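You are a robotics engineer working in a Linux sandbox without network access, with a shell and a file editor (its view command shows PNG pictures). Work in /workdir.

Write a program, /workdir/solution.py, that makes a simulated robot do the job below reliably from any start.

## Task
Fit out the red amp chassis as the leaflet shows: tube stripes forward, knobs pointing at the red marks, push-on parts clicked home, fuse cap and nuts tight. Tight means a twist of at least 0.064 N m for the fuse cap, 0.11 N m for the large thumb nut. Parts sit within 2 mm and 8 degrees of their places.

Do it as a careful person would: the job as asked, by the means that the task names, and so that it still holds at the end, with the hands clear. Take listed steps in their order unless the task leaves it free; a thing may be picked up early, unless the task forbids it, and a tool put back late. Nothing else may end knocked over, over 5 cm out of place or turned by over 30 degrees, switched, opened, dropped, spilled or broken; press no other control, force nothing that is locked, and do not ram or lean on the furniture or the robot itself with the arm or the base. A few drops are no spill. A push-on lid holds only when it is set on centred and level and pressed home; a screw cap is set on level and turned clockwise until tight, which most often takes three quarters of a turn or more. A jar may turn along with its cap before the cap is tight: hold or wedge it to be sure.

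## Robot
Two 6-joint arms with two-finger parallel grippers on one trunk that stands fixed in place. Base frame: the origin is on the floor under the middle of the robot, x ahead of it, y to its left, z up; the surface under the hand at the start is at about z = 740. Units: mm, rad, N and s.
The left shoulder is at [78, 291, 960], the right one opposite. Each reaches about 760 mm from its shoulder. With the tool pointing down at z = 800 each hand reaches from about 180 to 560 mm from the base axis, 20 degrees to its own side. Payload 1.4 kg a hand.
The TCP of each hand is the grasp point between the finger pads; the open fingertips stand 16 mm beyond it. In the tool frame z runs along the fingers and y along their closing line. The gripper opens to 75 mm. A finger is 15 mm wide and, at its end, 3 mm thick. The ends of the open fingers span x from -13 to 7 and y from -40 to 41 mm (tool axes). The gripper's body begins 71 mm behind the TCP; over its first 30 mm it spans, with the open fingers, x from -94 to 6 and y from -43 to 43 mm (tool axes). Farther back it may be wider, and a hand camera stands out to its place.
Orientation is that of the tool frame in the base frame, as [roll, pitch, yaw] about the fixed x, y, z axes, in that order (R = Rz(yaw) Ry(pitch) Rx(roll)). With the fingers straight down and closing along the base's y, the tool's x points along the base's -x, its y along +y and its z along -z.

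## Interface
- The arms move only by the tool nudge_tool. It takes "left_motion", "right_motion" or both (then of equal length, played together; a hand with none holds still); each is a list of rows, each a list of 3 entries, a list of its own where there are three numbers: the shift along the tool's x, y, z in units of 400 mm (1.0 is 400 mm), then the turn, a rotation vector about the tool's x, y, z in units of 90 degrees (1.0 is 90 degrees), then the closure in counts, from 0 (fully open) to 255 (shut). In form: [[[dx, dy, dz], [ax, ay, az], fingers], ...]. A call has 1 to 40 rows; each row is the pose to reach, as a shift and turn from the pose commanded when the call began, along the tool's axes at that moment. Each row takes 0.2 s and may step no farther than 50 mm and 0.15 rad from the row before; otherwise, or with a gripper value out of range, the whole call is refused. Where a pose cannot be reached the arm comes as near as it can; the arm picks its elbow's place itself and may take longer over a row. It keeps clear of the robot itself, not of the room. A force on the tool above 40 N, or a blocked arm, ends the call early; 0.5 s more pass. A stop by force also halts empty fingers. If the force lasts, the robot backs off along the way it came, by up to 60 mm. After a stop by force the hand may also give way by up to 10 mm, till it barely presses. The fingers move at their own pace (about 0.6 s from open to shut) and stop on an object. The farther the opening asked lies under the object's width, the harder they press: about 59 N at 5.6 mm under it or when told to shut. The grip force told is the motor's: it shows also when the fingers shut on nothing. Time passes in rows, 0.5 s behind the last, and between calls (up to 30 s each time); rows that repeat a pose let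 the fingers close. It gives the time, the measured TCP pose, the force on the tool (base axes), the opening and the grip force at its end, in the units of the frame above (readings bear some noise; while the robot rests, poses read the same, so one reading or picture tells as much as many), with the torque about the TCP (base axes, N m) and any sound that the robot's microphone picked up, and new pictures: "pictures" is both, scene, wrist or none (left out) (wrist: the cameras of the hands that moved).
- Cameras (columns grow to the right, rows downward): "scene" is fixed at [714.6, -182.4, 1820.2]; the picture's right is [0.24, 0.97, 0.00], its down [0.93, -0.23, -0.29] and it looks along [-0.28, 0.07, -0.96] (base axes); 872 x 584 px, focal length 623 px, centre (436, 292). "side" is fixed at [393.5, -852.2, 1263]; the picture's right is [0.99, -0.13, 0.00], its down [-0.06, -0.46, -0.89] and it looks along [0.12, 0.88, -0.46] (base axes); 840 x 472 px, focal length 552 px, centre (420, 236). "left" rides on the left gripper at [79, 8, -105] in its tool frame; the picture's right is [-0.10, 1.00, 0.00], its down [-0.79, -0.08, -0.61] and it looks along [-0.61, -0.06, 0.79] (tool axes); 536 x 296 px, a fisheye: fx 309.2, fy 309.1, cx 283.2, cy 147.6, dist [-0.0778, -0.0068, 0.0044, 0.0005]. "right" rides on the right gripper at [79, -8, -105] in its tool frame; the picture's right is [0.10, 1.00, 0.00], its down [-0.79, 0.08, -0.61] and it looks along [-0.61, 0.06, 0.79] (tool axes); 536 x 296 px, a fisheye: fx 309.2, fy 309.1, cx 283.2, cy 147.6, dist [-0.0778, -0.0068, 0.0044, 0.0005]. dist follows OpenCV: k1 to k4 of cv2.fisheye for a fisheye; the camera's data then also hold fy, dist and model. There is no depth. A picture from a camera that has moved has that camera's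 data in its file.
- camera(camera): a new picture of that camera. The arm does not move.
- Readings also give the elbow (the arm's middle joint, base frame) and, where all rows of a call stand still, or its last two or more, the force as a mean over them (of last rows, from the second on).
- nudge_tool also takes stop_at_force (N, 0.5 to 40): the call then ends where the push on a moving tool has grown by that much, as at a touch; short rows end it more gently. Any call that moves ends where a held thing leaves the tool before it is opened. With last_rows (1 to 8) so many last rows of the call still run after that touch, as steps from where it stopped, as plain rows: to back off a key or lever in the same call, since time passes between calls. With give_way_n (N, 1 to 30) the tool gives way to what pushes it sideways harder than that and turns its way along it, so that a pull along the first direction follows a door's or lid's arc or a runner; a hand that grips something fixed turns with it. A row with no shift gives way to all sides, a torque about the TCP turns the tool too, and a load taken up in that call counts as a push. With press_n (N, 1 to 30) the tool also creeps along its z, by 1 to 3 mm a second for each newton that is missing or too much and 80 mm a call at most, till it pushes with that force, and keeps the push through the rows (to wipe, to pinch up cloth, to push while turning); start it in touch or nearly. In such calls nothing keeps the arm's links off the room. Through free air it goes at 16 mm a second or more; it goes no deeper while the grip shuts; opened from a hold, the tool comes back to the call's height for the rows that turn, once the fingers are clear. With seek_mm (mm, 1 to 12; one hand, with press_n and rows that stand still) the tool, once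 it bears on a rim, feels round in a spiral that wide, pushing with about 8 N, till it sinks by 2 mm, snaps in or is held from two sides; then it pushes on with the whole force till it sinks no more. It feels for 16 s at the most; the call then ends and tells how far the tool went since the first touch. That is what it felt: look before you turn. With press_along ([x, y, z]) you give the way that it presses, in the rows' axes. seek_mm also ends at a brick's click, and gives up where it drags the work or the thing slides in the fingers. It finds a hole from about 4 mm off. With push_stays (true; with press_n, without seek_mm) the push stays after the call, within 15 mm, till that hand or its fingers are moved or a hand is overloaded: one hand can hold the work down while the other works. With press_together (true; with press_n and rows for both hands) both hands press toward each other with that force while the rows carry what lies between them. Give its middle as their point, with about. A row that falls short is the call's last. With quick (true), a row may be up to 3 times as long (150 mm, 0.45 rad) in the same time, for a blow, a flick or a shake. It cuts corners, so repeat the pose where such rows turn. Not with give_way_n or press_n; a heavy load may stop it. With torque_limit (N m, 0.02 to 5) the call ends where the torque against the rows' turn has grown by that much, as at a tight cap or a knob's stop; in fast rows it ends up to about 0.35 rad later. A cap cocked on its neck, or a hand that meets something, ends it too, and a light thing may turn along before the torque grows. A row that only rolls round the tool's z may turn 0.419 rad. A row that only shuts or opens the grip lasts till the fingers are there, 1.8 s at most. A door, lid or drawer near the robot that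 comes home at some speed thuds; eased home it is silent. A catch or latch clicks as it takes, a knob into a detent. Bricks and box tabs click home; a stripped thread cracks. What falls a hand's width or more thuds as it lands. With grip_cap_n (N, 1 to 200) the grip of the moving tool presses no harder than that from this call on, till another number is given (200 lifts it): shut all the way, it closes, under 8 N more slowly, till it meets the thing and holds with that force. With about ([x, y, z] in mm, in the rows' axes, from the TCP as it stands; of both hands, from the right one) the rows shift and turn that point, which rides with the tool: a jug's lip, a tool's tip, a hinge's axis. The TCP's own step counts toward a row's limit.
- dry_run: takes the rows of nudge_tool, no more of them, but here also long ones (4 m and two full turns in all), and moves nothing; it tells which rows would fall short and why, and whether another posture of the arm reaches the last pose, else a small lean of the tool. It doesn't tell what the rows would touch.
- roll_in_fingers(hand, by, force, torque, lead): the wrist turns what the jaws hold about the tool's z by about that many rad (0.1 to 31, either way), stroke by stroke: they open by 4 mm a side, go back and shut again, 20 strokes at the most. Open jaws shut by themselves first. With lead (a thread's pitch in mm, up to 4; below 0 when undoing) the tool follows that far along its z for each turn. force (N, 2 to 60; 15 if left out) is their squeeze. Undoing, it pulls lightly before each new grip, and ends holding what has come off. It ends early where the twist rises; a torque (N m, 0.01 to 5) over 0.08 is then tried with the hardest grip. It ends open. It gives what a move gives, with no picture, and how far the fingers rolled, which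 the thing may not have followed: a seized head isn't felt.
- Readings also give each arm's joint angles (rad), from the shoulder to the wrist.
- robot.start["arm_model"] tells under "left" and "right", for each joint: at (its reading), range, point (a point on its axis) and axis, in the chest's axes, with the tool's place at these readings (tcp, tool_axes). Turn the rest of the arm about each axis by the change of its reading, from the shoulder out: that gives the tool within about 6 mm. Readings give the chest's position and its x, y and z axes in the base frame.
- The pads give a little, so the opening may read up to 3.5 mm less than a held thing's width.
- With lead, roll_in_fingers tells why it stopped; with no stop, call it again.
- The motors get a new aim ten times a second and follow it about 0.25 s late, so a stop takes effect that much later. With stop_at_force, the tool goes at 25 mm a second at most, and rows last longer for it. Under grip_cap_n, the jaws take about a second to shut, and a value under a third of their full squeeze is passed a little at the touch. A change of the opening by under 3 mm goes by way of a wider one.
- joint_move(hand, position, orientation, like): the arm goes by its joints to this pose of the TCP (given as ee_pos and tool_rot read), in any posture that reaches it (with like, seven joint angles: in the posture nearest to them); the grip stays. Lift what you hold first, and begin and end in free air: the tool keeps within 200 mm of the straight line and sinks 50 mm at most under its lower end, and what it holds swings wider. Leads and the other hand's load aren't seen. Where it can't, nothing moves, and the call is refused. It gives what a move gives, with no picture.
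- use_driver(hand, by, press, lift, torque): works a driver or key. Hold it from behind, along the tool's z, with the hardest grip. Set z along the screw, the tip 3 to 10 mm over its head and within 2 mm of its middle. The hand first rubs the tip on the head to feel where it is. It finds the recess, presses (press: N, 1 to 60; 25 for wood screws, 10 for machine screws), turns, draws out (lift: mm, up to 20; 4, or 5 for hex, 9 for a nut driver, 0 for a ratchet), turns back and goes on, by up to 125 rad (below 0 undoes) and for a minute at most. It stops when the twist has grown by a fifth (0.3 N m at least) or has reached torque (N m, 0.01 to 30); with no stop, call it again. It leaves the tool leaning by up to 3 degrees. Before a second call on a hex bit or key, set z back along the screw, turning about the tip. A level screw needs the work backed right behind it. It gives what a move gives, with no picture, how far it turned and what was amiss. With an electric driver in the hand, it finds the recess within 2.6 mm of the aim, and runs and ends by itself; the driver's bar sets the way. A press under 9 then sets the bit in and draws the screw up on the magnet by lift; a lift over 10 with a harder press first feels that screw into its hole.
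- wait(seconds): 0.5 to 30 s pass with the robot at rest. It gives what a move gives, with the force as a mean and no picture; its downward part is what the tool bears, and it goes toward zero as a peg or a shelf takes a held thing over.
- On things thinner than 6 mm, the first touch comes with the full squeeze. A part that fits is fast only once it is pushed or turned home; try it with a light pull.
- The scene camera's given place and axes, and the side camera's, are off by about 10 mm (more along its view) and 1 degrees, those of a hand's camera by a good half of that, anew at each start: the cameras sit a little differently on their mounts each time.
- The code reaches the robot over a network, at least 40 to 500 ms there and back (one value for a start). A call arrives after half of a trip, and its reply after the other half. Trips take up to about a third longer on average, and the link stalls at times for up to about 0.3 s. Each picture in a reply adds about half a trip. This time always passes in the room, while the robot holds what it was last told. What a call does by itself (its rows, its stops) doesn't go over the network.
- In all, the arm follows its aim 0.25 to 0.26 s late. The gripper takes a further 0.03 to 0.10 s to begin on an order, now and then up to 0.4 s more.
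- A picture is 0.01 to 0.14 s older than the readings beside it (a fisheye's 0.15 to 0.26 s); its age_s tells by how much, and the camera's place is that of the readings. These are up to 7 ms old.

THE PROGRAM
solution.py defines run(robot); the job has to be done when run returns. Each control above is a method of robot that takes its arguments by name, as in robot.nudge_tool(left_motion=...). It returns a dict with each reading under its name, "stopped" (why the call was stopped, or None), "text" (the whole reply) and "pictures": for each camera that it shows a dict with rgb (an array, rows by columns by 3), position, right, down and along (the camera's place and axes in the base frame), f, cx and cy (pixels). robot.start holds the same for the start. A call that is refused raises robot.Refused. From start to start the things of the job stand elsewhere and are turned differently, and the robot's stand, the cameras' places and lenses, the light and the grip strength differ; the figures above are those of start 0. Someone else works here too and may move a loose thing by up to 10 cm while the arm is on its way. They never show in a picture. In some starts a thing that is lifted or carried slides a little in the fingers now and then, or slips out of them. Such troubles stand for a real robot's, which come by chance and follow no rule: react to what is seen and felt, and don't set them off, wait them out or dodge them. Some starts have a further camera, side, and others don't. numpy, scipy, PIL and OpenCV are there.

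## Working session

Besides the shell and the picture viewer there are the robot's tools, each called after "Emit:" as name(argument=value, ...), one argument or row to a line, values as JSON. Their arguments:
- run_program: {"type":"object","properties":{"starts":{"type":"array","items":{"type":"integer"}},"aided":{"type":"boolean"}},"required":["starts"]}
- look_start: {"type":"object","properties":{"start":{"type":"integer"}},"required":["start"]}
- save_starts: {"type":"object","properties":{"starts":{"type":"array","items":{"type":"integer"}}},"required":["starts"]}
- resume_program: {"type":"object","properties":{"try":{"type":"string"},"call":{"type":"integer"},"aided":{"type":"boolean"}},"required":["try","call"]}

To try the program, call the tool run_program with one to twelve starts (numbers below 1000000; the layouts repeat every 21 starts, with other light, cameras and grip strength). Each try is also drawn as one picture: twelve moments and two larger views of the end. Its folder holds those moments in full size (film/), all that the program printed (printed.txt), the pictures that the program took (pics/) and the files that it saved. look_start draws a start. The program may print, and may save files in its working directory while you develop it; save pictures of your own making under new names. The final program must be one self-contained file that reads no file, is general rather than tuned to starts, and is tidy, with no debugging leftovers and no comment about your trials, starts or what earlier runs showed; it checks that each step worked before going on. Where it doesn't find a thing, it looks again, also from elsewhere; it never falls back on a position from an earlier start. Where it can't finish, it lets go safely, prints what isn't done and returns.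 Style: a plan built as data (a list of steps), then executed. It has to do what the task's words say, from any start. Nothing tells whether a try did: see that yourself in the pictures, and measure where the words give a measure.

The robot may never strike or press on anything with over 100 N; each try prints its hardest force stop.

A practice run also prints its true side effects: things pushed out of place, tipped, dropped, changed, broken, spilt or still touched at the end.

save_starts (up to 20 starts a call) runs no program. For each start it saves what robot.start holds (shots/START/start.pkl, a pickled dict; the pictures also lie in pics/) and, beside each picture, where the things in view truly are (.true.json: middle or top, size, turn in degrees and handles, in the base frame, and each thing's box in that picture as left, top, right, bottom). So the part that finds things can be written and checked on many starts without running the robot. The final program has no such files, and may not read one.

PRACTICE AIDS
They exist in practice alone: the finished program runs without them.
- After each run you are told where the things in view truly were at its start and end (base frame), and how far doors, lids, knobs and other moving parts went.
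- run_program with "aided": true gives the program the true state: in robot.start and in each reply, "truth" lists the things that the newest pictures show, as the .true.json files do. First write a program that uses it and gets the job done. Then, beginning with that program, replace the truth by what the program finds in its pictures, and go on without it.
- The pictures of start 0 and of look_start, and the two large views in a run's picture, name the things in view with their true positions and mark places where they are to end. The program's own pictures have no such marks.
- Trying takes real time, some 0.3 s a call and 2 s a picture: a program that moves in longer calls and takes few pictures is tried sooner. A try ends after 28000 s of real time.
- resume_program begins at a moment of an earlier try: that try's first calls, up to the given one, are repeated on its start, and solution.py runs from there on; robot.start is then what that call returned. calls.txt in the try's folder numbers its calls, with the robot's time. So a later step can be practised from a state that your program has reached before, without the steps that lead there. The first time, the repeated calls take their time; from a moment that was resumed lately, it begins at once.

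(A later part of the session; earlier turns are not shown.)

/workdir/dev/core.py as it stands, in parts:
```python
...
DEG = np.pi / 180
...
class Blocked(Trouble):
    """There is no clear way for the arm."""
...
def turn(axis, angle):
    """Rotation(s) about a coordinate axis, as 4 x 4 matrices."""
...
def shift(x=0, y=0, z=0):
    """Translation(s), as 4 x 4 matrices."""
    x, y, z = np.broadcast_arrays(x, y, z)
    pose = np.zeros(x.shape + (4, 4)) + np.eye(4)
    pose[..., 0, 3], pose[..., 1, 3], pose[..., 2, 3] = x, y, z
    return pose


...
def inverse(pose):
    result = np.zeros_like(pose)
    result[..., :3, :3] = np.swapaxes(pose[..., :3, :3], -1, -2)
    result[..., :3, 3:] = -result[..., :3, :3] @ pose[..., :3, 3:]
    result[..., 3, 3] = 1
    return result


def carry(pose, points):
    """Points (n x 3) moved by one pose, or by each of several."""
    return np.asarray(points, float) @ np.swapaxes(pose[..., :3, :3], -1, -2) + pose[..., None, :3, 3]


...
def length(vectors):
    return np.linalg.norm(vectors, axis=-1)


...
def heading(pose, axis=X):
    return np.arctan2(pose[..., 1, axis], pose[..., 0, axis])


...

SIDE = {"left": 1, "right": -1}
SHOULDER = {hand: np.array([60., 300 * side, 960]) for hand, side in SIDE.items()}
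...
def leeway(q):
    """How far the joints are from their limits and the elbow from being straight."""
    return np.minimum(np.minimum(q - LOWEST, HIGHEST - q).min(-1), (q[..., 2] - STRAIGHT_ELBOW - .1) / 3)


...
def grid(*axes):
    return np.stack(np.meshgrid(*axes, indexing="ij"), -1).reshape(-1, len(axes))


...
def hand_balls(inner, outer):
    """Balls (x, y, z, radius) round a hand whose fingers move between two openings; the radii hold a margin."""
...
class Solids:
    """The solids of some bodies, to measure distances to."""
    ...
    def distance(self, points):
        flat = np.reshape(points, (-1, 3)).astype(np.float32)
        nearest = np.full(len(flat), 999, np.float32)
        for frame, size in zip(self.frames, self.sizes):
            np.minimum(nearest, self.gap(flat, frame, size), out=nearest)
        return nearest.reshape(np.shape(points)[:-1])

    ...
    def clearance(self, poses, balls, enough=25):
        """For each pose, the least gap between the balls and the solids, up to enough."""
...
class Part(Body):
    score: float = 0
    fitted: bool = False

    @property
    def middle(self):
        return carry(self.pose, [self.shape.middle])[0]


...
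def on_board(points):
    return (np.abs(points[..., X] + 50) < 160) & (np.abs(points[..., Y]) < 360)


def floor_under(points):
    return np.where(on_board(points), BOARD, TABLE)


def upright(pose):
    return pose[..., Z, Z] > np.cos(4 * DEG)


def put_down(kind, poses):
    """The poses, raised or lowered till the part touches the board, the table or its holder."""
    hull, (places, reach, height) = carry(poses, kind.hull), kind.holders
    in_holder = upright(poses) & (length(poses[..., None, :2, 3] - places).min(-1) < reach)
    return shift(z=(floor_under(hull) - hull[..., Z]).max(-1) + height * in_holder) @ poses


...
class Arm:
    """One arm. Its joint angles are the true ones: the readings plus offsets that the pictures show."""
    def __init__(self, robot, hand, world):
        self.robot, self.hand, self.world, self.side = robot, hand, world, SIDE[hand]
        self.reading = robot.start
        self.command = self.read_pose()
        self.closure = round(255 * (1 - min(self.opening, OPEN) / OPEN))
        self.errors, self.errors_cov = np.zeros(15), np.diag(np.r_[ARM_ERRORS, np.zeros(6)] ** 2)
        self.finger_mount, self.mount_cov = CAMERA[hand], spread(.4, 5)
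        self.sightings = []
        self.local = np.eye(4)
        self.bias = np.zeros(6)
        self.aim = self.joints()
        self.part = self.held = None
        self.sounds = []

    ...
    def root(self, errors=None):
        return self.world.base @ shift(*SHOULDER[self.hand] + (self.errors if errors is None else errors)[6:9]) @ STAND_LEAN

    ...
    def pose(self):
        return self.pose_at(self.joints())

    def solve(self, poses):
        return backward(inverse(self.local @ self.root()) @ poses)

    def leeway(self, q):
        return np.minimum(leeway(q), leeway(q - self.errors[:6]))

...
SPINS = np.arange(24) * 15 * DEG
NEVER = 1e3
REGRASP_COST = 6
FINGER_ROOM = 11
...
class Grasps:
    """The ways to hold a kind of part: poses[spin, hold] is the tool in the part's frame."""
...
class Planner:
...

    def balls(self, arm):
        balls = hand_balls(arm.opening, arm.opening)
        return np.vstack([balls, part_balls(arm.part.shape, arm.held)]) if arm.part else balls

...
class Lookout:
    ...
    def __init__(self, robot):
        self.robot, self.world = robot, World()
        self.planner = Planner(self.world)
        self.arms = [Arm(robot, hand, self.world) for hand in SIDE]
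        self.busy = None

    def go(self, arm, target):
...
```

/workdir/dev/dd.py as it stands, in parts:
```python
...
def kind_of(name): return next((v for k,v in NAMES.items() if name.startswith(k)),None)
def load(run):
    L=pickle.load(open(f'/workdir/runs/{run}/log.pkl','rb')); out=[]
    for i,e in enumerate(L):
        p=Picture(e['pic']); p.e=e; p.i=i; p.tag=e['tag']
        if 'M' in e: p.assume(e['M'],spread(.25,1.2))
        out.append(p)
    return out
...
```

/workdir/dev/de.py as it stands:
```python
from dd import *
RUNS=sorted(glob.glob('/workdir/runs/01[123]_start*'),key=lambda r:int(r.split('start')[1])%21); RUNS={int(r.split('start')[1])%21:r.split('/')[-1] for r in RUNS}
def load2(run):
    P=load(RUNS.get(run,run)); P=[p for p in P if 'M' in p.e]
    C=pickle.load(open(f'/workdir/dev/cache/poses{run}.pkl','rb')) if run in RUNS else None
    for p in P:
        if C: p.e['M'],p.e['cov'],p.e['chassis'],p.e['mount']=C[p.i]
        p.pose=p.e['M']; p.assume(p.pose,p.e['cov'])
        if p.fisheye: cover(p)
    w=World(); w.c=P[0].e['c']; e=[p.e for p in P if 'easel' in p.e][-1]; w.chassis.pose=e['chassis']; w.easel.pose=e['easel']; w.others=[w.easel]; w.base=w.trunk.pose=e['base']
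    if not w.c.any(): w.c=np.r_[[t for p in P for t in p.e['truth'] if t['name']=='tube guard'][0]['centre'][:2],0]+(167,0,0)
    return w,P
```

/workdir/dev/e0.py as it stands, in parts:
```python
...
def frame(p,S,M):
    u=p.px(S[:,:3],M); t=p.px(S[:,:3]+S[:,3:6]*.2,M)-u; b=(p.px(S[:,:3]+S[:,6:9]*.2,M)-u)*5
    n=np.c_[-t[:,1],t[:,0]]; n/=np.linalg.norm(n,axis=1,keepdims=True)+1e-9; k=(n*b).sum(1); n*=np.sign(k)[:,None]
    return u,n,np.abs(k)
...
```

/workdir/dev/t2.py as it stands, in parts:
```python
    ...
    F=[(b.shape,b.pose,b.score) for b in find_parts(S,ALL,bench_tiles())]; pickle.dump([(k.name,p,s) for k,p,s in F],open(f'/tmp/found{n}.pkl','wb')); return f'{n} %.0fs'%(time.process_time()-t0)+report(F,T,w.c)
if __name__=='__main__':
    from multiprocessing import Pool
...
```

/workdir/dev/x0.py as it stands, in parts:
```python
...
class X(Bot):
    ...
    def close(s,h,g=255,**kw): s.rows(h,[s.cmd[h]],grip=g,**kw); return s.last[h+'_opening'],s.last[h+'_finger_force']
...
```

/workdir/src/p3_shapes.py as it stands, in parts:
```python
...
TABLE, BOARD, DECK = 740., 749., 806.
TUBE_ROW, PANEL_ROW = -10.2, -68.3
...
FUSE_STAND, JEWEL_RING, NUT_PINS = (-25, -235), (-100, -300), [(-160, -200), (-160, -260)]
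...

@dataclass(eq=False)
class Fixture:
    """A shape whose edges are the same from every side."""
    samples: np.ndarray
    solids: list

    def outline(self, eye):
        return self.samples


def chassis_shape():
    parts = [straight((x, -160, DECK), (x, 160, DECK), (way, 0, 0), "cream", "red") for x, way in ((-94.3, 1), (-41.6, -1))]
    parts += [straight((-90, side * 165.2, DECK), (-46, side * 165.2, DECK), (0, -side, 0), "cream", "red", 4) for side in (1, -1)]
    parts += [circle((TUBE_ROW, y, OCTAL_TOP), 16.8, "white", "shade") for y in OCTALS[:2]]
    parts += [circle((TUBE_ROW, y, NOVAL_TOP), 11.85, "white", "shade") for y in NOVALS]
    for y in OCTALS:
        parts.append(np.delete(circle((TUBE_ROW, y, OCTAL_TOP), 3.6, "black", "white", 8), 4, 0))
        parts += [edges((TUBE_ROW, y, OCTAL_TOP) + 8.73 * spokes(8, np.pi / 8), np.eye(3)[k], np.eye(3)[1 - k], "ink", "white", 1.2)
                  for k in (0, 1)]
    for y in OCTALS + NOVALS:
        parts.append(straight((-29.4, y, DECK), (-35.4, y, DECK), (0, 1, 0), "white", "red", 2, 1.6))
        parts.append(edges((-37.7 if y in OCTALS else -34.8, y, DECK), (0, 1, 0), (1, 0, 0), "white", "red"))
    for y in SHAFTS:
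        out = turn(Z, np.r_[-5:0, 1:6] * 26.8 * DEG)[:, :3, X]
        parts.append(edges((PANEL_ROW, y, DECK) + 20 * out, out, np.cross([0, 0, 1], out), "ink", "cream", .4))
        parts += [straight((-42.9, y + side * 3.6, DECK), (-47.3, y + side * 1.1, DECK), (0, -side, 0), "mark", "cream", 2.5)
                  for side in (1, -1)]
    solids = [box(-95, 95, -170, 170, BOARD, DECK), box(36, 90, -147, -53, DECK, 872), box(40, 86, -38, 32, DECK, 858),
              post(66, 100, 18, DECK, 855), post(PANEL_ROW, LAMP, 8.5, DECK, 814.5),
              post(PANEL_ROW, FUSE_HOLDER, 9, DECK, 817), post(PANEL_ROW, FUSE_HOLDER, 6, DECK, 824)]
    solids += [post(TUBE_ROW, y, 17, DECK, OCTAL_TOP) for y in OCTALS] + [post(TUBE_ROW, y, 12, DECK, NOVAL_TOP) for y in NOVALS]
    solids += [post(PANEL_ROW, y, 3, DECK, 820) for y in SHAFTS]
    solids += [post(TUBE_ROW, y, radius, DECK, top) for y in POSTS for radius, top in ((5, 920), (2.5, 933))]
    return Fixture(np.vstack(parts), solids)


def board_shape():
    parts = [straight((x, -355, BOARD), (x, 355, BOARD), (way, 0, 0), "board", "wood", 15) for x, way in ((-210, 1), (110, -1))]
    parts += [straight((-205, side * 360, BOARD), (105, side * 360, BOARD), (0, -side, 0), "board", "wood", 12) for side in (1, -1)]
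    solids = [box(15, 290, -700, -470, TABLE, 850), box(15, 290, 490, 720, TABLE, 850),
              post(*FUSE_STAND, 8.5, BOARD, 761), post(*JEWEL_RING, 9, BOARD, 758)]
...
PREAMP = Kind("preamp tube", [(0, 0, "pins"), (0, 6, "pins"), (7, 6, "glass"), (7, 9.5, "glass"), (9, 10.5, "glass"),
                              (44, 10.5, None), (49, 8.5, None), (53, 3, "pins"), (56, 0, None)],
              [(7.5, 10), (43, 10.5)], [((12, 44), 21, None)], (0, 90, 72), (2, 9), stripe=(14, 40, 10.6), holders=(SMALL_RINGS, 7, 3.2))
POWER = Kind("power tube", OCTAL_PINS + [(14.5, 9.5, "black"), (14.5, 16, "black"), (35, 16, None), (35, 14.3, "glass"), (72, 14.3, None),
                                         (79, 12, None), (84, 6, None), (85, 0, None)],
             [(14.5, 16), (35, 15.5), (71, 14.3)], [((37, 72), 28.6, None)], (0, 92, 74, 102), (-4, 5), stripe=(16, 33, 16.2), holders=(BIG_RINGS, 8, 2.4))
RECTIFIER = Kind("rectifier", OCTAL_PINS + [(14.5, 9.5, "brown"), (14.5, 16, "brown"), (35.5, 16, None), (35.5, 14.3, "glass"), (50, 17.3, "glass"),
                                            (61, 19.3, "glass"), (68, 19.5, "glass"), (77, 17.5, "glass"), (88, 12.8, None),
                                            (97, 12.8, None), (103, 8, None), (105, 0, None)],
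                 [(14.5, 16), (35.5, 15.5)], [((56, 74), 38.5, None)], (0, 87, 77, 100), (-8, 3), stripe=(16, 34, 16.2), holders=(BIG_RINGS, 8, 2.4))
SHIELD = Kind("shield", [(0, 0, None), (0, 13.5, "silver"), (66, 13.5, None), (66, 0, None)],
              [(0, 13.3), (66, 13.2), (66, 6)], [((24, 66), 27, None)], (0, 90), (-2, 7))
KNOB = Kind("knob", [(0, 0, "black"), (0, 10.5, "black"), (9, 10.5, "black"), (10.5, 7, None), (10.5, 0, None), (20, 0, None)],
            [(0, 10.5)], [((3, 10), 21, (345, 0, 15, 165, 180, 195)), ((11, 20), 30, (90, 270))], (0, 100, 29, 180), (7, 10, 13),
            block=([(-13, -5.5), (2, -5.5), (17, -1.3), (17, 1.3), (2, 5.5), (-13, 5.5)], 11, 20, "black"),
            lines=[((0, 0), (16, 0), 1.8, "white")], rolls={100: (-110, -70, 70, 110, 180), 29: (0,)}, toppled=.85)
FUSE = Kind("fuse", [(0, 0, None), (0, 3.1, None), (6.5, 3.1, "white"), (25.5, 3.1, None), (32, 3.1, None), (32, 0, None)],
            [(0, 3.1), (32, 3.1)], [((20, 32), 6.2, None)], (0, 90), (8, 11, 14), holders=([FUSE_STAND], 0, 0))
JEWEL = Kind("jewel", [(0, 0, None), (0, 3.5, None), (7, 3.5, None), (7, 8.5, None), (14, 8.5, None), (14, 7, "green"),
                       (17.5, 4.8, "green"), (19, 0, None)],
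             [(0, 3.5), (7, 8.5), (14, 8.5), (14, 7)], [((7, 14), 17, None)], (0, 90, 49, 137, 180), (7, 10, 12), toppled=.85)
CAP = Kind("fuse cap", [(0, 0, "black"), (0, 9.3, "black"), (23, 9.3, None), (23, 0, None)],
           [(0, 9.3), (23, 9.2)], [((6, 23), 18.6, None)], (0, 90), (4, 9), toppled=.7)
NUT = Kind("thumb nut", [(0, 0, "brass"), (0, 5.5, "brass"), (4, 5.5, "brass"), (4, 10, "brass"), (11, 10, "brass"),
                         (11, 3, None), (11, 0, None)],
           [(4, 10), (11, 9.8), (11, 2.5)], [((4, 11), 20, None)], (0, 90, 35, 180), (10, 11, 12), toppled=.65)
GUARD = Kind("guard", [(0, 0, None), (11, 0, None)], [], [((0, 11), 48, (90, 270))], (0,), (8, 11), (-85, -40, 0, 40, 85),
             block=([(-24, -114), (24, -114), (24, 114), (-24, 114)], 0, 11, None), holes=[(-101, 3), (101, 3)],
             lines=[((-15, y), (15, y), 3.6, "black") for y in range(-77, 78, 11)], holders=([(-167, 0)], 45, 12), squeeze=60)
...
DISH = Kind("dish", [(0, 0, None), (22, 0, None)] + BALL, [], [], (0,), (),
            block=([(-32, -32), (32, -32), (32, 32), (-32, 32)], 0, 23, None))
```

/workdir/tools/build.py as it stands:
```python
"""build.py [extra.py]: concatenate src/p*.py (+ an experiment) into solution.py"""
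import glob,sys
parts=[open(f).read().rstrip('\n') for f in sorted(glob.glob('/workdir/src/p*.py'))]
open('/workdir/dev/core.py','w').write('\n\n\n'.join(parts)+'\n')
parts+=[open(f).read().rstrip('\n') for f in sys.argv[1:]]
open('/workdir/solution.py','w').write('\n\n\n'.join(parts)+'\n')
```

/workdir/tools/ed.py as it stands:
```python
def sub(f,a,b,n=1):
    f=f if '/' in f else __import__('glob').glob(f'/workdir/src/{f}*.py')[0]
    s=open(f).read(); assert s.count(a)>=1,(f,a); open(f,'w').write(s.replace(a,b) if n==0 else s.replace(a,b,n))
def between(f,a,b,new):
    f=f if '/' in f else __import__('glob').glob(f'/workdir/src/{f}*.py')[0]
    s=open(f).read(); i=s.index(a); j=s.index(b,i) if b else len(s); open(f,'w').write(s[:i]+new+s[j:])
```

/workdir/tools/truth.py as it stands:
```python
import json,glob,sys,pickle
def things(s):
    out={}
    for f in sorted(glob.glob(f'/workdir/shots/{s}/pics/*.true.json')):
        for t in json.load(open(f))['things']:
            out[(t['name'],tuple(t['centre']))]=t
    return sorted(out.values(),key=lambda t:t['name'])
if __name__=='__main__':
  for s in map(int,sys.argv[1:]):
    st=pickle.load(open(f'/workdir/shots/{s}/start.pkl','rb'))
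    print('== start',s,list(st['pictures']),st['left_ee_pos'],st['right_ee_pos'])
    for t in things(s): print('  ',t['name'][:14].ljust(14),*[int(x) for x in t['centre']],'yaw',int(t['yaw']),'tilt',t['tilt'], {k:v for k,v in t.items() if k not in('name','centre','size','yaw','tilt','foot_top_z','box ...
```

```bash
cd /workdir
cat > /tmp/e.py <<'E'
from ed import *
sub('p1','''SIDE = {''','''def recast(cov, frame):
    """A pose covariance given in some frame, in the axes in which that frame's pose is given."""
    lever = np.eye(6)
    lever[3:, :3] = np.cross(np.eye(3), frame[:3, 3])
    change = lever @ np.kron(np.eye(2), frame[:3, :3])
    return change @ cov @ change.T


SIDE = {''')
between('p6','''@dataclass(eq=False)
class Move''','''    def balls(''','''@dataclass(eq=False)
class Goal:
    """Where a part is to go, from how high it must be lowered, and whether it is to be screwed on there."""
    pose: np.ndarray
    lift: float = 25
    screwed: bool = False

    def rate(self, costs):
        """From the costs of the hand's poses at each spin, those of arriving with them."""
        if not self.screwed:
            return costs
        strokes = np.cumprod([np.roll(costs, k, 0) < 6 for k in range(1, 13)], 0).sum(0)
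        return costs + np.where(strokes > 2, 30 / np.maximum(strokes, 1), NEVER)


@dataclass(eq=False)
class Move:
    """A grasp and where it takes the part: to its goal, or to a rest at which to take a new grip."""
    cost: float
    arm: Arm
    grasp: np.ndarray
    width: float
    target: np.ndarray
    final: bool


class Planner:
    def __init__(self, world, arms):
        self.world, self.arms = world, arms
        self.grasps = {}

    def grasps_of(self, kind):
        if kind not in self.grasps:
            self.grasps[kind] = Grasps(kind)
        return self.grasps[kind]

    def pose_costs(self, arm, poses, width, part, lift=25):
        """How awkward each tool pose is, for the joints and for the room round the hand."""
        room = np.minimum(arm.leeway(arm.solve(poses)), arm.leeway(arm.solve(shift(z=lift) @ poses)))
        costs = np.where((room > .015) & (poses[:, Z, Z] < -.25), 3 * np.maximum(1 - room / .2, 0) ** 2, NEVER)
        balls = hand_balls(width, width + FINGER_ROOM)
        for solids, wanted in ((Solids([self.world.floor]), 2.5), (self.world.solids([self.world.floor, part]), 7)):
            left = np.flatnonzero(costs < NEVER)
            if len(left):
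                gap = solids.clearance(poses[left], balls, wanted)
                costs[left] += np.where(gap > -2, 5 * (1 - gap / wanted) ** 2 - 20 * np.minimum(gap, 0), NEVER)
        return costs

    def rest_costs(self, arm, part, rest, lift=25, spins=slice(None)):
        """The cost of every grasp of a part at a pose."""
        grasps = self.grasps_of(part.shape)
        costs = np.full(grasps.cost.shape, NEVER)
        for width in set(grasps.widths):
            chosen = np.zeros(costs.shape, bool)
            chosen[spins] = grasps.widths == width
            costs[chosen] = self.pose_costs(arm, rest @ grasps.poses[chosen], width, part, lift)
        return costs

    def free_spot(self, arms, part):
        """An open, level place within easy reach of these arms."""
        if part.shape is GUARD:
            return put_down(GUARD, shift(*GUARD.holders[0][0]))
        places = grid(np.arange(-190, 120, 15), np.arange(-600, 600, 15), [BOARD + 6])
        edge = np.abs(Solids.gap(places, inverse(shift(-50, 0, BOARD)), (160, 360, 0, 50)))
        solids = self.world.solids([self.world.floor, part])
        room = np.minimum(solids.distance(places), solids.distance(places + (0, 0, 60)))
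        strain = np.max([np.abs(length(places[:, :2] - arm.root()[:2, 3]) - 350) for arm in arms], 0)
        need = part.shape.height / 2 + 20
        merit = np.minimum(room, 90) - strain / 5 - 3 * np.maximum(need - edge, 0) - 15 * ~on_board(places)
        place = places[merit.argmax()]
        return shift(*place[:2], floor_under(place))

    def rests(self, arms, part):
        """The poses in which a part may be put down, each with its extra cost."""
        kind, spot = part.shape, self.free_spot(arms, part)
        lying = [put_down(kind, spot @ turn(Z, angle) @ turn(Y, tilt * DEG) @ shift(*-kind.middle))
                 for tilt in kind.tilts[1:2] for angle in SPINS[::2]]
        return [(spot, 0)] + [(rest, 2) for rest in lying]

    def choices(self, arms, part, goal, regrasps):
        """Where the part may be taken next: the poses, what the rest of the way costs, and per arm the cost of each grasp there."""
        grasps, turns = self.grasps_of(part.shape), ROLLED[:1] if part.shape.keyed else ROLLED
        slant = 1.5 * (grasps.pitches / (45 * DEG)) ** 2
        tables = np.array([(goal.rate(self.rest_costs(arm, part, goal.pose, goal.lift)) + slant)[turns] for arm in arms])
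        targets, onward = goal.pose @ turn(Z, SPINS[:len(turns)]), np.zeros(len(turns))
        if regrasps:
            rests = self.rests(arms, part)
            targets = np.concatenate([targets] + [rest @ turn(Z, SPINS) for rest, _ in rests])
            tables = np.concatenate([tables] + [[self.rest_costs(arm, part, rest, spins=slice(None, None, 12 if extra else 1))[ROLLED]
                                                 for arm in arms] for rest, extra in rests], 1)
            extras = np.repeat([REGRASP_COST + extra for _, extra in rests], len(SPINS))
            onward = np.r_[onward, np.full(len(extras), NEVER)]
            for _ in range(regrasps):
                holding = (tables + onward[:, None, None]).min(1, keepdims=True) + grasps.cost
                onward[len(turns):] = extras + (tables[:, len(turns):] + holding).min((0, 2, 3))
        return targets, onward, tables, len(turns)

    def plan_pick(self, part, goal):
        """The grasp that begins the cheapest way to the goal."""
        grasps, moves = self.grasps_of(part.shape), []
        here = {arm: self.rest_costs(arm, part, part.pose) + grasps.cost + part.failed_grasps for arm in self.arms}
        able = [arm for arm in self.arms if here[arm].min() < NEVER]
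        for arms, regrasps in [([arm], regrasps) for regrasps in (0, 3) for arm in able] + [(self.arms, 3)] * bool(able):
            if regrasps and min(move.cost for move in moves) < min(here[arm].min() for arm in arms) + REGRASP_COST * len(arms) ** 2 + 1:
                continue
            targets, onward, tables, finals = self.choices(arms, part, goal, regrasps)
            costs = tables + onward[:, None, None] + np.array([here[arm] for arm in arms])[:, None]
            arm, way, spin, hold = np.unravel_index(costs.argmin(), costs.shape)
            moves.append(Move(costs.min(), arms[arm], grasps.poses[spin, hold], grasps.widths[hold], targets[way], way < finals))
        if min([move.cost for move in moves], default=NEVER) >= NEVER:
            raise Blocked(f"no way to take the {part.shape.name}")
        return min(moves, key=lambda move: move.cost)

    def plan_carry(self, arm, goal, straight=True):
        """Where best to take the held part; unless straight, not yet to its goal."""
        best = Move(np.inf, arm, inverse(arm.held), arm.width, None, False)
        for arms, regrasps in ([arm], 0), ([arm], 3), (self.arms, 3):
            if best.cost > REGRASP_COST * len(arms) ** 2 + 3:
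                targets, onward, _, finals = self.choices(arms, arm.part, goal, regrasps)
                poses = targets @ best.grasp
                costs = goal.rate(self.pose_costs(arm, poses[:finals], arm.width, arm.part, goal.lift)) + 2 * NEVER * (not straight)
                costs = np.r_[costs, self.pose_costs(arm, poses[finals:], arm.width, arm.part) + np.minimum(onward[finals:], 100)]
                if costs.min() < best.cost:
                    best.cost, best.target, best.final = costs.min(), targets[costs.argmin()], costs.argmin() < finals
        if best.cost >= NEVER:
            raise Blocked(f"nowhere to put the {arm.part.shape.name}")
        return best

''')
sub('p6','''NEVER = 1e3''','''ROLLED = (np.arange(24)[:, None] + np.arange(24)) % 24
NEVER = 1e3''')
sub('p4','''    fitted: bool = False
''','''    fitted: bool = False
    failed_grasps: np.ndarray = 0
''')
sub('p8','''        self.planner = Planner(self.world)
        self.arms = [Arm(robot, hand, self.world) for hand in SIDE]
''','''        self.arms = [Arm(robot, hand, self.world) for hand in SIDE]
        self.planner = Planner(self.world, self.arms)
''')
sub('p5','self.part = self.held = None','self.part = self.held = self.width = None')
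E
PYTHONPATH=tools python3 /tmp/e.py; python3 tools/build.py
cat > dev/t7.py <<'E'
from de import *
import time
class R: pass
SEATS=[(PREAMP,TUBE_ROW,138,810.3,23),(PREAMP,TUBE_ROW,90,810.3,23),(SHIELD,TUBE_ROW,138,806,72),(SHIELD,TUBE_ROW,90,806,72),(RECTIFIER,TUBE_ROW,-103,806.5,30),(POWER,TUBE_ROW,-46,806.5,30),(POWER,TUBE_ROW,8,806.5,30),
 (KNOB,PANEL_ROW,110,807,27),(KNOB,PANEL_ROW,50,807,27),(KNOB,PANEL_ROW,-10,807,27),(FUSE,PANEL_ROW,-135,805,33),(JEWEL,PANEL_ROW,-75,810,19),(CAP,PANEL_ROW,-135,818,32),(GUARD,TUBE_ROW,-51,914.5,30),(NUT,TUBE_ROW,50,925.5,22),(NUT,TUBE_ROW,-152,925.5,22)]
def setup(n):
    w,P=load2(n); r=R(); r.start=pickle.load(open(f'/workdir/shots/{n}/start.pkl','rb')); arms=[Arm(r,h,w) for h in SIDE]
    for a in arms:
        e=[p.e for p in P if p.e['cam']==a.hand and 'errors' in p.e][-1]['errors']; a.errors[:9]=e[:9]
    rng=np.random.default_rng(n); T={}
    for p in P:
        if p.tag=='survey':
            for t in p.e['truth']:
                if kind_of(t['name']): T[t['name'],tuple(t['centre'])]=t
    for t in T.values():
        k=kind_of(t['name']); pose=shift(*(np.array(t['centre'])-w.c))@turn(Z,(t['yaw']+90*(t['tilt']<=4))*DEG)@turn(Y,t['tilt']*DEG*(t['tilt']>4))@shift(z=-k.height/2)
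        if t['tilt']>4: pose=pose@turn(Z,rng.uniform(0,6.28) if k is not KNOB else rng.choice(KNOB.rolls[29 if t['tilt']<40 else 100])*DEG)
        if k is GUARD: pose=shift(-167,0,761)
        w.parts.append(Part(k,put_down(k,pose) if t['tilt']>4 and t['centre'][2]<756 else pose,None))
    for k,c,place in((FUSE,1,FUSE_STAND),(NUT,2,NUT_PINS[1]),(GUARD,1,(-167,0))):
        if sum(p.shape is k for p in w.parts)<c: w.parts.append(Part(k,put_down(k,shift(*place)),None))
    return w,arms
def one(n):
    w,arms=setup(n); pl=Planner(w,arms); out=[]; t0=time.process_time()
    for k,x,y,z,lift in SEATS:
        goal=Goal(w.chassis.pose@shift(x,y,z),lift,k in(CAP,NUT)); best=None
        for p in [p for p in w.parts if p.shape is k and not p.fitted]:
            try: m=pl.plan_pick(p,goal)
            except Blocked: continue
            if not best or m.cost<best[0].cost: best=m,p
        if not best: out.append(k.name[:4]+':NONE'); continue
        m,p=best; s=k.name[:4]+':%.0f'%m.cost
        for _ in range(6):
            a=m.arm; pit=lambda M:int(np.arccos(-M[2,2])/DEG); s+=' '+a.hand[0].upper()+'%d'%pit(p.pose@m.grasp)
            a.part,a.held,a.width=p,inverse(m.grasp),m.width
            try: m2=pl.plan_carry(a,goal)
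            except Blocked: s+=' STUCK'; break
            p.pose=m2.target; a.part=None; s+='>%d'%pit(p.pose@m.grasp)+('' if upright(p.pose) else 'l')
            if m2.final: break
            try: m=pl.plan_pick(p,goal)
            except Blocked: s+=' STUCK2'; break
        p.fitted=True; p.pose=goal.pose
        if best[0].cost>7+4*goal.screwed or 'STUCK' in s: out.append(s)
    return f'{n} cpu{time.process_time()-t0:.0f} '+' | '.join(out)
if __name__=='__main__':
    from multiprocessing import Pool
    for s in Pool(2).imap(one,[int(a) for a in sys.argv[1:]] or range(21)): print(s,flush=True)
E
cd dev; grep -n "OMP\|THREADS" dv.py; time python3 t7.py
```

```text
1:import os; os.environ['OPENBLAS_NUM_THREADS']='1'
0 cpu60 rect:40 R28>50 R0>0 | powe:49 R42>27l R31>59 R29>29 | knob:9 L29>29 L29>30 | thum:24 R10>10 L19>20 | thum:17 R10>9
1 cpu40 prea:20 L4>0l L40>50 L10>10 | rect:9 R28>60
2 cpu44 powe:17 R4>1l R62>29 R19>19 | thum:NONE
3 cpu41 prea:11 L31>40 L10>10 | rect:NONE | powe:NONE | jewe:18 R11>49
4 cpu51 rect:9 R42>40 R0>0 | knob:8 L19>20 | knob:9 L29>29 L29>29 | jewe:NONE | thum:11 L19>20 | thum:14 R10>10 R0>0
5 cpu49 rect:11 R28>59 R0>0 | powe:31 R10>1l R32>59 R0>0 | powe:62 R52>40 R19>20 | knob:9 L29>29 L29>29
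6 cpu29 thum:13 R19>19
7 cpu71 shie:NONE | rect:8 R18>70 R19>19 | powe:8 R50>50 R40>39 | knob:56 L20>10l L40>59 L29>30 | thum:12 L19>19 | thum:16 R19>19
8 cpu49 knob:50 L19>10l L70>29 L29>29 | jewe:NONE | thum:NONE | thum:16 R19>19
9 cpu33 rect:17 R3>3l R27>59 R19>20 | powe:NONE | jewe:NONE | thum:NONE | thum:18 R19>20
10 cpu45 prea:NONE | rect:NONE | knob:9 L29>29 L29>30 | jewe:31 R17>29l R20>69 | thum:NONE
11 cpu51 prea:10 L20>70 L0>0 | rect:16 R9>7l R27>59 R29>30 | powe:12 R42>50 R40>40 | knob:9 L10>10 L29>30 | thum:NONE | thum:NONE
12 cpu43 shie:17 L30>29l L30>60 | rect:9 R46>40 R19>20 | powe:17 R7>1l R32>59 R29>30 | powe:NONE | knob:7 L10>10 L29>30 | jewe:NONE | thum:14 L19>20 | thum:13 R19>20
13 cpu72 rect:7 R27>59 R19>20 | powe:15 R22>11l R32>59 R29>29 | powe:36 R32>32l R32>59 R29>30 | knob:7 L29>29 L0>0 | knob:NONE | thum:14 R19>20
14 cpu33 rect:14 R17>70 R29>30 | powe:NONE | jewe:9 R40>40 | thum:18 L19>20 | thum:NONE
15 cpu52 shie:9 L30>60 | rect:20 R9>3l R27>59 R10>10 | knob:8 L29>29 L19>19 | knob:9 L10>10 L29>29 | thum:17 L19>20 | thum:15 R19>20
16 cpu26 shie:NONE | rect:NONE | thum:16 L19>20 | thum:13 R19>20
17 cpu19 powe:NONE | knob:NONE | thum:13 R10>9
18 cpu26 rect:7 R27>59 R0>0 | thum:14 R19>19
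19 cpu43 shie:20 L40>39l L30>60 | powe:7 R40>40 R29>30 | knob:8 R40>39 | thum:NONE | thum:16 R19>20
20 cpu44 rect:18 R13>13l R27>59 R0>0 | knob:9 L29>29 L29>30 | thum:12 L19>20 | thum:19 R19>19 R10>9
real	8m0.218s
user	15m29.768s
sys	0m10.430s
```

```bash
cd /workdir/dev; cat > /tmp/a.py <<'E'
import sys; sys.path.insert(0,'/workdir/dev')
from de import *
R=pickle.load(open('/tmp/close.pkl','rb'))
for n,name,sc,d,t in R:
    if d and t['tilt']>20 and t['tilt']<160: print(n,name[:5],int(sc),t['yaw'],t['tilt'],int(heading(d['pose'],Z)/DEG),int(np.arccos(d['pose'][2,2])/DEG),end=' | ')
E
python3 /tmp/a.py | cut -c1-1500
```

```text
0 power 59 5.0 92 95 90 | 0 recti 43 144.0 78 53 75 | 1 recti 42 68.0 87 -21 87 | 1 pream 11 -162.0 90 -72 90 | 1 shiel 32 -1.0 90 88 91 | 2 power 28 -91.0 92 -179 87 | 2 recti 27 -180.0 78 91 77 | 3 power 42 -56.0 101 -116 98 | 3 recti 43 0.0 100 -119 98 | 3 jewel 15 54.0 49 139 49 | 3 pream 20 -172.0 69 -89 62 | 4 recti 44 125.0 82 35 80 | 5 power 52 90.0 93 8 91 | 5 power 23 -130.0 92 150 86 | 5 recti 51 117.0 87 -162 86 | 6 recti 43 -102.0 87 167 88 | 7 recti 66 49.0 87 -43 84 | 7 shiel 6 -119.0 90 -84 103 | 8 recti 41 160.0 78 69 79 | 9 power 43 -109.0 92 -20 92 | 9 recti 51 57.0 87 -32 87 | 10 recti 63 121.0 87 26 88 | 10 pream 7 47.0 90 -43 88 | 11 power 35 -104.0 92 161 93 | 11 recti 22 47.0 87 138 82 | 11 pream 15 113.0 90 24 88 | 12 power 51 107.0 101 17 97 | 12 power 16 88.0 93 176 85 | 12 recti 38 175.0 86 81 84 | 12 jewel 6 -32.0 90 -126 91 | 12 shiel 11 -15.0 90 75 90 | 13 power 41 -167.0 92 -77 91 | 13 power 50 174.0 101 -104 98 | 13 recti 28 -130.0 87 128 87 | 13 knob 22 138.0 110 177 98 | 14 power 18 -83.0 92 -177 89 | 14 recti 32 22.0 87 115 87 | 15 recti 27 19.0 87 100 86 | 15 shiel 39 -23.0 90 77 91 | 16 recti 67 20.0 102 -70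 101 | 16 shiel 20 -82.0 90 7 90 | 17 power 23 132.0 92 -134 84 | 17 power 26 132.0 92 -134 85 | 17 recti 34 -36.0 78 40 83 | 17 knob 18 34.0 110 178 95 | 18 recti 31 -98.0 86 172 85 | 19 recti 34 -124.0 86 147 87 | 19 shiel 14 2.0 90 -177 88 | 20 recti 46 50.0 87 -41 85 | 
```

```bash
cd /workdir/dev; cat > /tmp/e.py <<'E'
from ed import *
between('/workdir/dev/t7.py','    for t in T.values():','    for k,c,place','''    for m,name,sc,d,t in pickle.load(open('/tmp/close.pkl','rb')):
        if m!=n: continue
        k=kind_of(t['name']); pose=tpose(t,w.c)
        if d and t['tilt']>4 and length(d['d'])<5 and abs(np.arccos(d['pose'][2,2])/DEG-t['tilt'])<12: pose=d['pose']@turn(Z,rng.uniform(0,6.28)*(k is not KNOB))
        elif k is GUARD: pose=shift(-167,0,761)
        else: pose=put_down(k,pose)
        if not any(length(p.middle-carry(pose,[k.middle])[0])<15 for p in w.parts): w.parts.append(Part(k,pose,None))
''')
sub('/workdir/dev/t7.py','class R: pass','''class R: pass
def tpose(t,c):
    k=kind_of(t['name']); return shift(*(np.array(t['centre'])-c))@turn(Z,(t['yaw']+90)*DEG)@turn(Y,t['tilt']*DEG*(t['tilt']>4))@shift(z=-k.height/2)''')
sub('/workdir/dev/t7.py','for k,c,place in((FUSE,1,FUSE_STAND),(NUT,2,NUT_PINS[1]),(GUARD,1,(-167,0))):','''for name,pose,sc in pickle.load(open(f'/tmp/found{n}.pkl','rb')):
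        k=next(k for k in NAMES.values() if k.name==name) if name!='dish' else DISH
        if sc>12 and (k is DISH or sum(p.shape is k for p in w.parts)<sum(s[0] is k for s in SEATS)) and not any(length(p.middle-carry(pose,[k.middle])[0])<25 for p in w.parts): w.parts.append(Part(k,pose,None))
    for k,c,place in((FUSE,1,FUSE_STAND),(NUT,2,NUT_PINS[1]),(GUARD,1,(-167,0))):''')
E
PYTHONPATH=../tools python3 /tmp/e.py; cp /tmp/close.pkl /tmp/found*.pkl cache/; cat > /tmp/a.py <<'E'
import sys; sys.path.insert(0,'/workdir/dev')
from t7 import *
import cProfile,pstats
for n in range(21):
    w,arms=setup(n); pl=Planner(w,arms); s=''
    for p in w.parts:
        if p.shape is DISH: continue
        c=[(pl.rest_costs(a,p,p.pose)+pl.grasps_of(p.shape).cost).min() for a in arms]
        if min(c)>5: s+=' | %s(%d,%d) t%d h%d: %.0f'%(p.shape.name[:5],*p.middle[:2],np.arccos(p.pose[2,2])/DEG,heading(p.pose,Z)/DEG,min(c))
    print(n,len(w.parts),(-w.base[:2,3]).round(),s)
w,arms=setup(0); pl=Planner(w,arms); p=[p for p in w.parts if p.shape is RECTIFIER][0]
cProfile.run('pl.plan_pick(p,Goal(w.chassis.pose@shift(TUBE_ROW,-103,806.5),30))','/tmp/prof'); pstats.Stats('/tmp/prof').sort_stats('tottime').print_stats(6)
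print({k.name:pl.grasps_of(k).cost.shape[1] for k in NAMES.values()},len(hand_balls(20,30)))
E
python3 /tmp/a.py | cut -c1-300
```

```text
0 17 [524.   5.]  | power(130,-156) t90 h95: 1000 | recti(-14,-354) t75 h53: 48
1 17 [421. -90.]  | recti(-70,-341) t87 h-21: 23
2 17 [514. -46.]  | power(-22,-267) t87 h-179: 6
3 17 [395.   5.]  | power(35,-385) t98 h-116: 1000 | recti(1,-382) t98 h-119: 1000
4 17 [412.  45.]  | recti(-15,-356) t80 h35: 1000 | jewel(138,-202) t180 h77: 1000
5 17 [413.  45.]  | power(170,-228) t91 h8: 27 | power(-23,-268) t86 h150: 16
6 17 [472. -57.] 
7 17 [513. 101.]  | jewel(-99,-392) t0 h0: 25
8 17 [538.  -4.]  | jewel(126,-166) t0 h0: 1000 | knob(-137,377) t92 h64: 25
9 17 [568.   2.]  | power(147,-318) t92 h-20: 1000 | recti(-48,-340) t87 h-32: 1000 | jewel(156,-293) t90 h65: 1000
10 17 [497.  -6.]  | recti(79,-435) t88 h26: 1000 | jewel(14,-372) t137 h178: 1000 | pream(71,199) t88 h-43: 33
11 17 [550.  56.]  | power(-8,-197) t93 h161: 1000
12 17 [506.  52.]  | recti(-68,-326) t84 h81: 1000 | jewel(-1,-466) t91 h-126: 41
13 17 [451. 103.]  | power(180,-258) t91 h-77: 1000 | knob(-240,178) t98 h177: 1000
14 17 [558. 102.]  | power(141,-224) t92 h6: 1000 | jewel(105,-301) t0 h0: 1000
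15 17 [518. -13.]  | fuse(-25,-235) t0 h0: 38
16 17 [511.  38.] 
17 17 [456.  91.]  | recti(-1,-358) t83 h40: 47
18 17 [ 525. -100.] 
19 17 [557.  -1.]  | recti(-45,-336) t87 h147: 1000 | shiel(152,261) t88 h-177: 1000
20 17 [457.  44.]  | recti(-53,-335) t85 h-41: 1000 | jewel(145,-172) t0 h0: 6
Mon Dec 21 23:35:46 2026    /tmp/prof

         892044 function calls in 2.401 seconds

   Ordered by: internal time
   List reduced from 181 to 6 due to restriction <6>

   ncalls  tottime  percall  cumtime  percall filename:lineno(function)
    57776    1.475    0.000    1.475    0.000 /workdir/dev/core.py:735(gap)
       32    0.384    0.012    2.290    0.072 /workdir/dev/core.py:764(clearance)
     2242    0.038    0.000    0.044    0.000 /workdir/dev/core.py:76(carry)


{'preamp tube': 108, 'power tube': 74, 'rectifier': 47, 'shield': 108, 'knob': 161, 'fuse': 81, 'jewel': 81, 'fuse cap': 54, 'thumb nut': 81, 'guard': 270} 190
```

```bash
cd /workdir/dev; cat > /tmp/a.py <<'E'
import sys; sys.path.insert(0,'/workdir/dev')
from t7 import *
for n in (0,1,3,4,5,7,8,9,10,11,12,13,14,15,17,19,20):
    w,arms=setup(n); pl=Planner(w,arms)
    for p in w.parts:
        if p.shape is DISH: continue
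        G=pl.grasps_of(p.shape); c=[(pl.rest_costs(a,p,p.pose)+G.cost).min() for a in arms]
        if min(c)<10: continue
        a=arms[int(p.middle[1]<0)]; ok=G.cost<NEVER; P=p.pose@G.poses[ok]; W=np.broadcast_to(G.widths,ok.shape)[ok]
        lee=np.minimum(a.leeway(a.solve(P)),a.leeway(a.solve(shift(z=25)@P))); m=(lee>.015)&(P[:,2,2]<-.25); s='%d %s(%d,%d,%d) t%d h%d reach %d (lee %.2f)'%(n,p.shape.name[:5],*p.middle,np.arccos(p.pose[2,2])/DEG,heading(p.pose,Z)/DEG,m.sum(),lee[P[:,2,2]<-.25].max())
        if m.any():
            P,W=P[m],W[m]; B={'floor':w.floor,'board':w.board,'chassis':w.chassis,'trunk':w.trunk,'easel':w.easel,**{q.shape.name[:5]+str(i):q for i,q in enumerate(w.parts) if q is not p}}
            g=np.array([[Solids([b]).clearance(P[i:i+1],hand_balls(W[i],W[i]+FINGER_ROOM))[0] for b in B.values()] for i in range(len(P))]) if len(set(W))>1 else np.transpose([Solids([b]).clearance(P,hand_balls(W[0],W[0]+FINGER_ROOM)) for b in B.values()])
            for nm,cols in(('all',slice(None)),('fixed',slice(0,5))):
                i=g[:,cols].min(1).argmax(); s+=' | %s: pitch%d '%(nm,np.arccos(-P[i,2,2])/DEG)+' '.join('%s %.1f'%(k,v) for k,v in zip(B,g[i]) if v<1)
        print(s)
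E
python3 /tmp/a.py | cut -c1-250
```

```text
0 power(130,-156,755) t90 h95 reach 180 (lee 0.49) | all: pitch55 floor -9.4 board -8.2 chassis -9.5 | fixed: pitch43 floor -9.0 board 0.0 chassis -9.2 power3 -9.8
0 recti(-14,-354,766) t75 h53 reach 166 (lee 0.66) | all: pitch17 floor -0.5 board -1.3 | fixed: pitch17 floor -0.5 board -1.3
1 recti(-70,-341,764) t87 h-21 reach 136 (lee 0.65) | all: pitch12 floor 0.2 board -0.7 | fixed: pitch12 floor 0.2 board -0.7
3 power(35,-385,759) t98 h-116 reach 304 (lee 0.66) | all: pitch21 recti4 -4.8 | fixed: pitch3 recti4 -8.0
3 recti(1,-382,762) t98 h-119 reach 243 (lee 0.66) | all: pitch30 floor -5.5 board -4.1 power3 -5.1 | fixed: pitch1 power3 -11.8
4 recti(-15,-356,764) t80 h35 reach 145 (lee 0.66) | all: pitch28 floor -1.7 board -2.5 | fixed: pitch20 floor -1.5 board -1.8 power3 -8.6
4 jewel(138,-202,749) t180 h77 reach 130 (lee 0.60) | all: pitch50 floor -5.4 easel -9.5 | fixed: pitch50 floor -5.4 easel -9.5
5 power(170,-228,755) t91 h8 reach 91 (lee 0.44) | all: pitch20 floor -0.9 | fixed: pitch20 floor -0.9
5 power(-23,-268,766) t86 h150 reach 240 (lee 0.66) | all: pitch20 floor -0.2 board -0.0 fuse0 -0.1 | fixed: pitch47 board 0.6 fuse0 -1.0
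7 jewel(-99,-392,749) t0 h0 reach 566 (lee 0.66) | all: pitch40 recti4 -0.9 | fixed: pitch0 recti4 -6.8
8 jewel(126,-166,749) t0 h0 reach 84 (lee 0.43) | all: pitch40 chassis -8.5 | fixed: pitch40 chassis -8.5
8 knob(-137,377,750) t92 h64 reach 63 (lee 0.58) | all: pitch16 floor -0.2 shiel13 -0.4 | fixed: pitch16 floor -0.2 shiel13 -0.4
9 power(147,-318,755) t92 h-20 reach 18 (lee 0.25) | all: pitch44 floor -7.9 board 0.1 power1 -5.9 | fixed: pitch38 floor -2.9 power1 -11.8 jewel4 -1.8
9 recti(-48,-340,764) t87 h-32 reach 82 (lee 0.64) | all: pitch18 floor -2.8 board -5.2 | fixed: pitch18 floor -2.8 board -5.2
9 jewel(156,-293,748) t90 h65 reach 114 (lee 0.40) | all: pitch61 floor -8.4 board -8.0 power1 -7.8 power2 -2.3 | fixed: pitch29 floor -4.0 power1 -9.0 power2 -8.7
10 recti(79,-435,758) t88 h26 reach 60 (lee 0.54) | all: pitch31 floor -7.4 | fixed: pitch23 floor -5.5 power3 -9.1
10 jewel(14,-372,749) t137 h178 reach 189 (lee 0.65) | all: pitch22 floor -3.0 | fixed: pitch22 floor -3.0
10 pream(71,199,760) t88 h-43 reach 128 (lee 0.56) | all: pitch31 floor -0.7 chassis -1.0 | fixed: pitch31 floor -0.7 chassis -1.0
11 power(-8,-197,764) t93 h161 reach 170 (lee 0.63) | all: pitch24 floor -6.3 chassis -5.1 | fixed: pitch24 floor -6.3 chassis -5.1
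12 recti(-68,-326,767) t84 h81 reach 218 (lee 0.66) | all: pitch36 floor 0.5 board -2.8 chassis -0.7 | fixed: pitch36 floor 0.5 board -2.8 chassis -0.7
12 jewel(-1,-466,748) t91 h-126 reach 367 (lee 0.65) | all: pitch31 floor 0.1 board -1.4 | fixed: pitch31 floor 0.1 board -1.4
13 power(180,-258,755) t91 h-77 reach 196 (lee 0.48) | all: pitch24 floor -4.3 | fixed: pitch24 floor -4.3
13 knob(-240,178,751) t98 h177 reach 161 (lee 0.66) | all: pitch62 floor -8.2 trunk -8.6 | fixed: pitch62 floor -8.2 trunk -8.6
14 power(141,-224,757) t92 h6 reach 0 (lee -0.03)
14 jewel(105,-301,758) t0 h0 reach 90 (lee 0.45) | all: pitch50 floor -3.4 power3 -5.9 | fixed: pitch40 fuse0 -8.9 power3 -11.6
15 fuse(-25,-235,765) t0 h0 reach 471 (lee 0.66) | all: pitch19 recti3 -1.4 | fixed: pitch0 recti3 -1.7
17 recti(-1,-358,767) t83 h40 reach 109 (lee 0.65) | all: pitch13 power3 -1.9 | fixed: pitch3 power3 -2.1
19 recti(-45,-336,766) t87 h147 reach 134 (lee 0.66) | all: pitch21 floor -5.0 board -3.3 | fixed: pitch21 floor -5.0 board -3.3
19 shiel(152,261,753) t88 h-177 reach 134 (lee 0.44) | all: pitch40 floor -2.7 pream8 -0.9 | fixed: pitch38 pream8 -9.1
20 recti(-53,-335,768) t85 h-41 reach 137 (lee 0.66) | all: pitch48 floor -1.4 board -2.2 | fixed: pitch48 floor -1.4 board -2.2
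```

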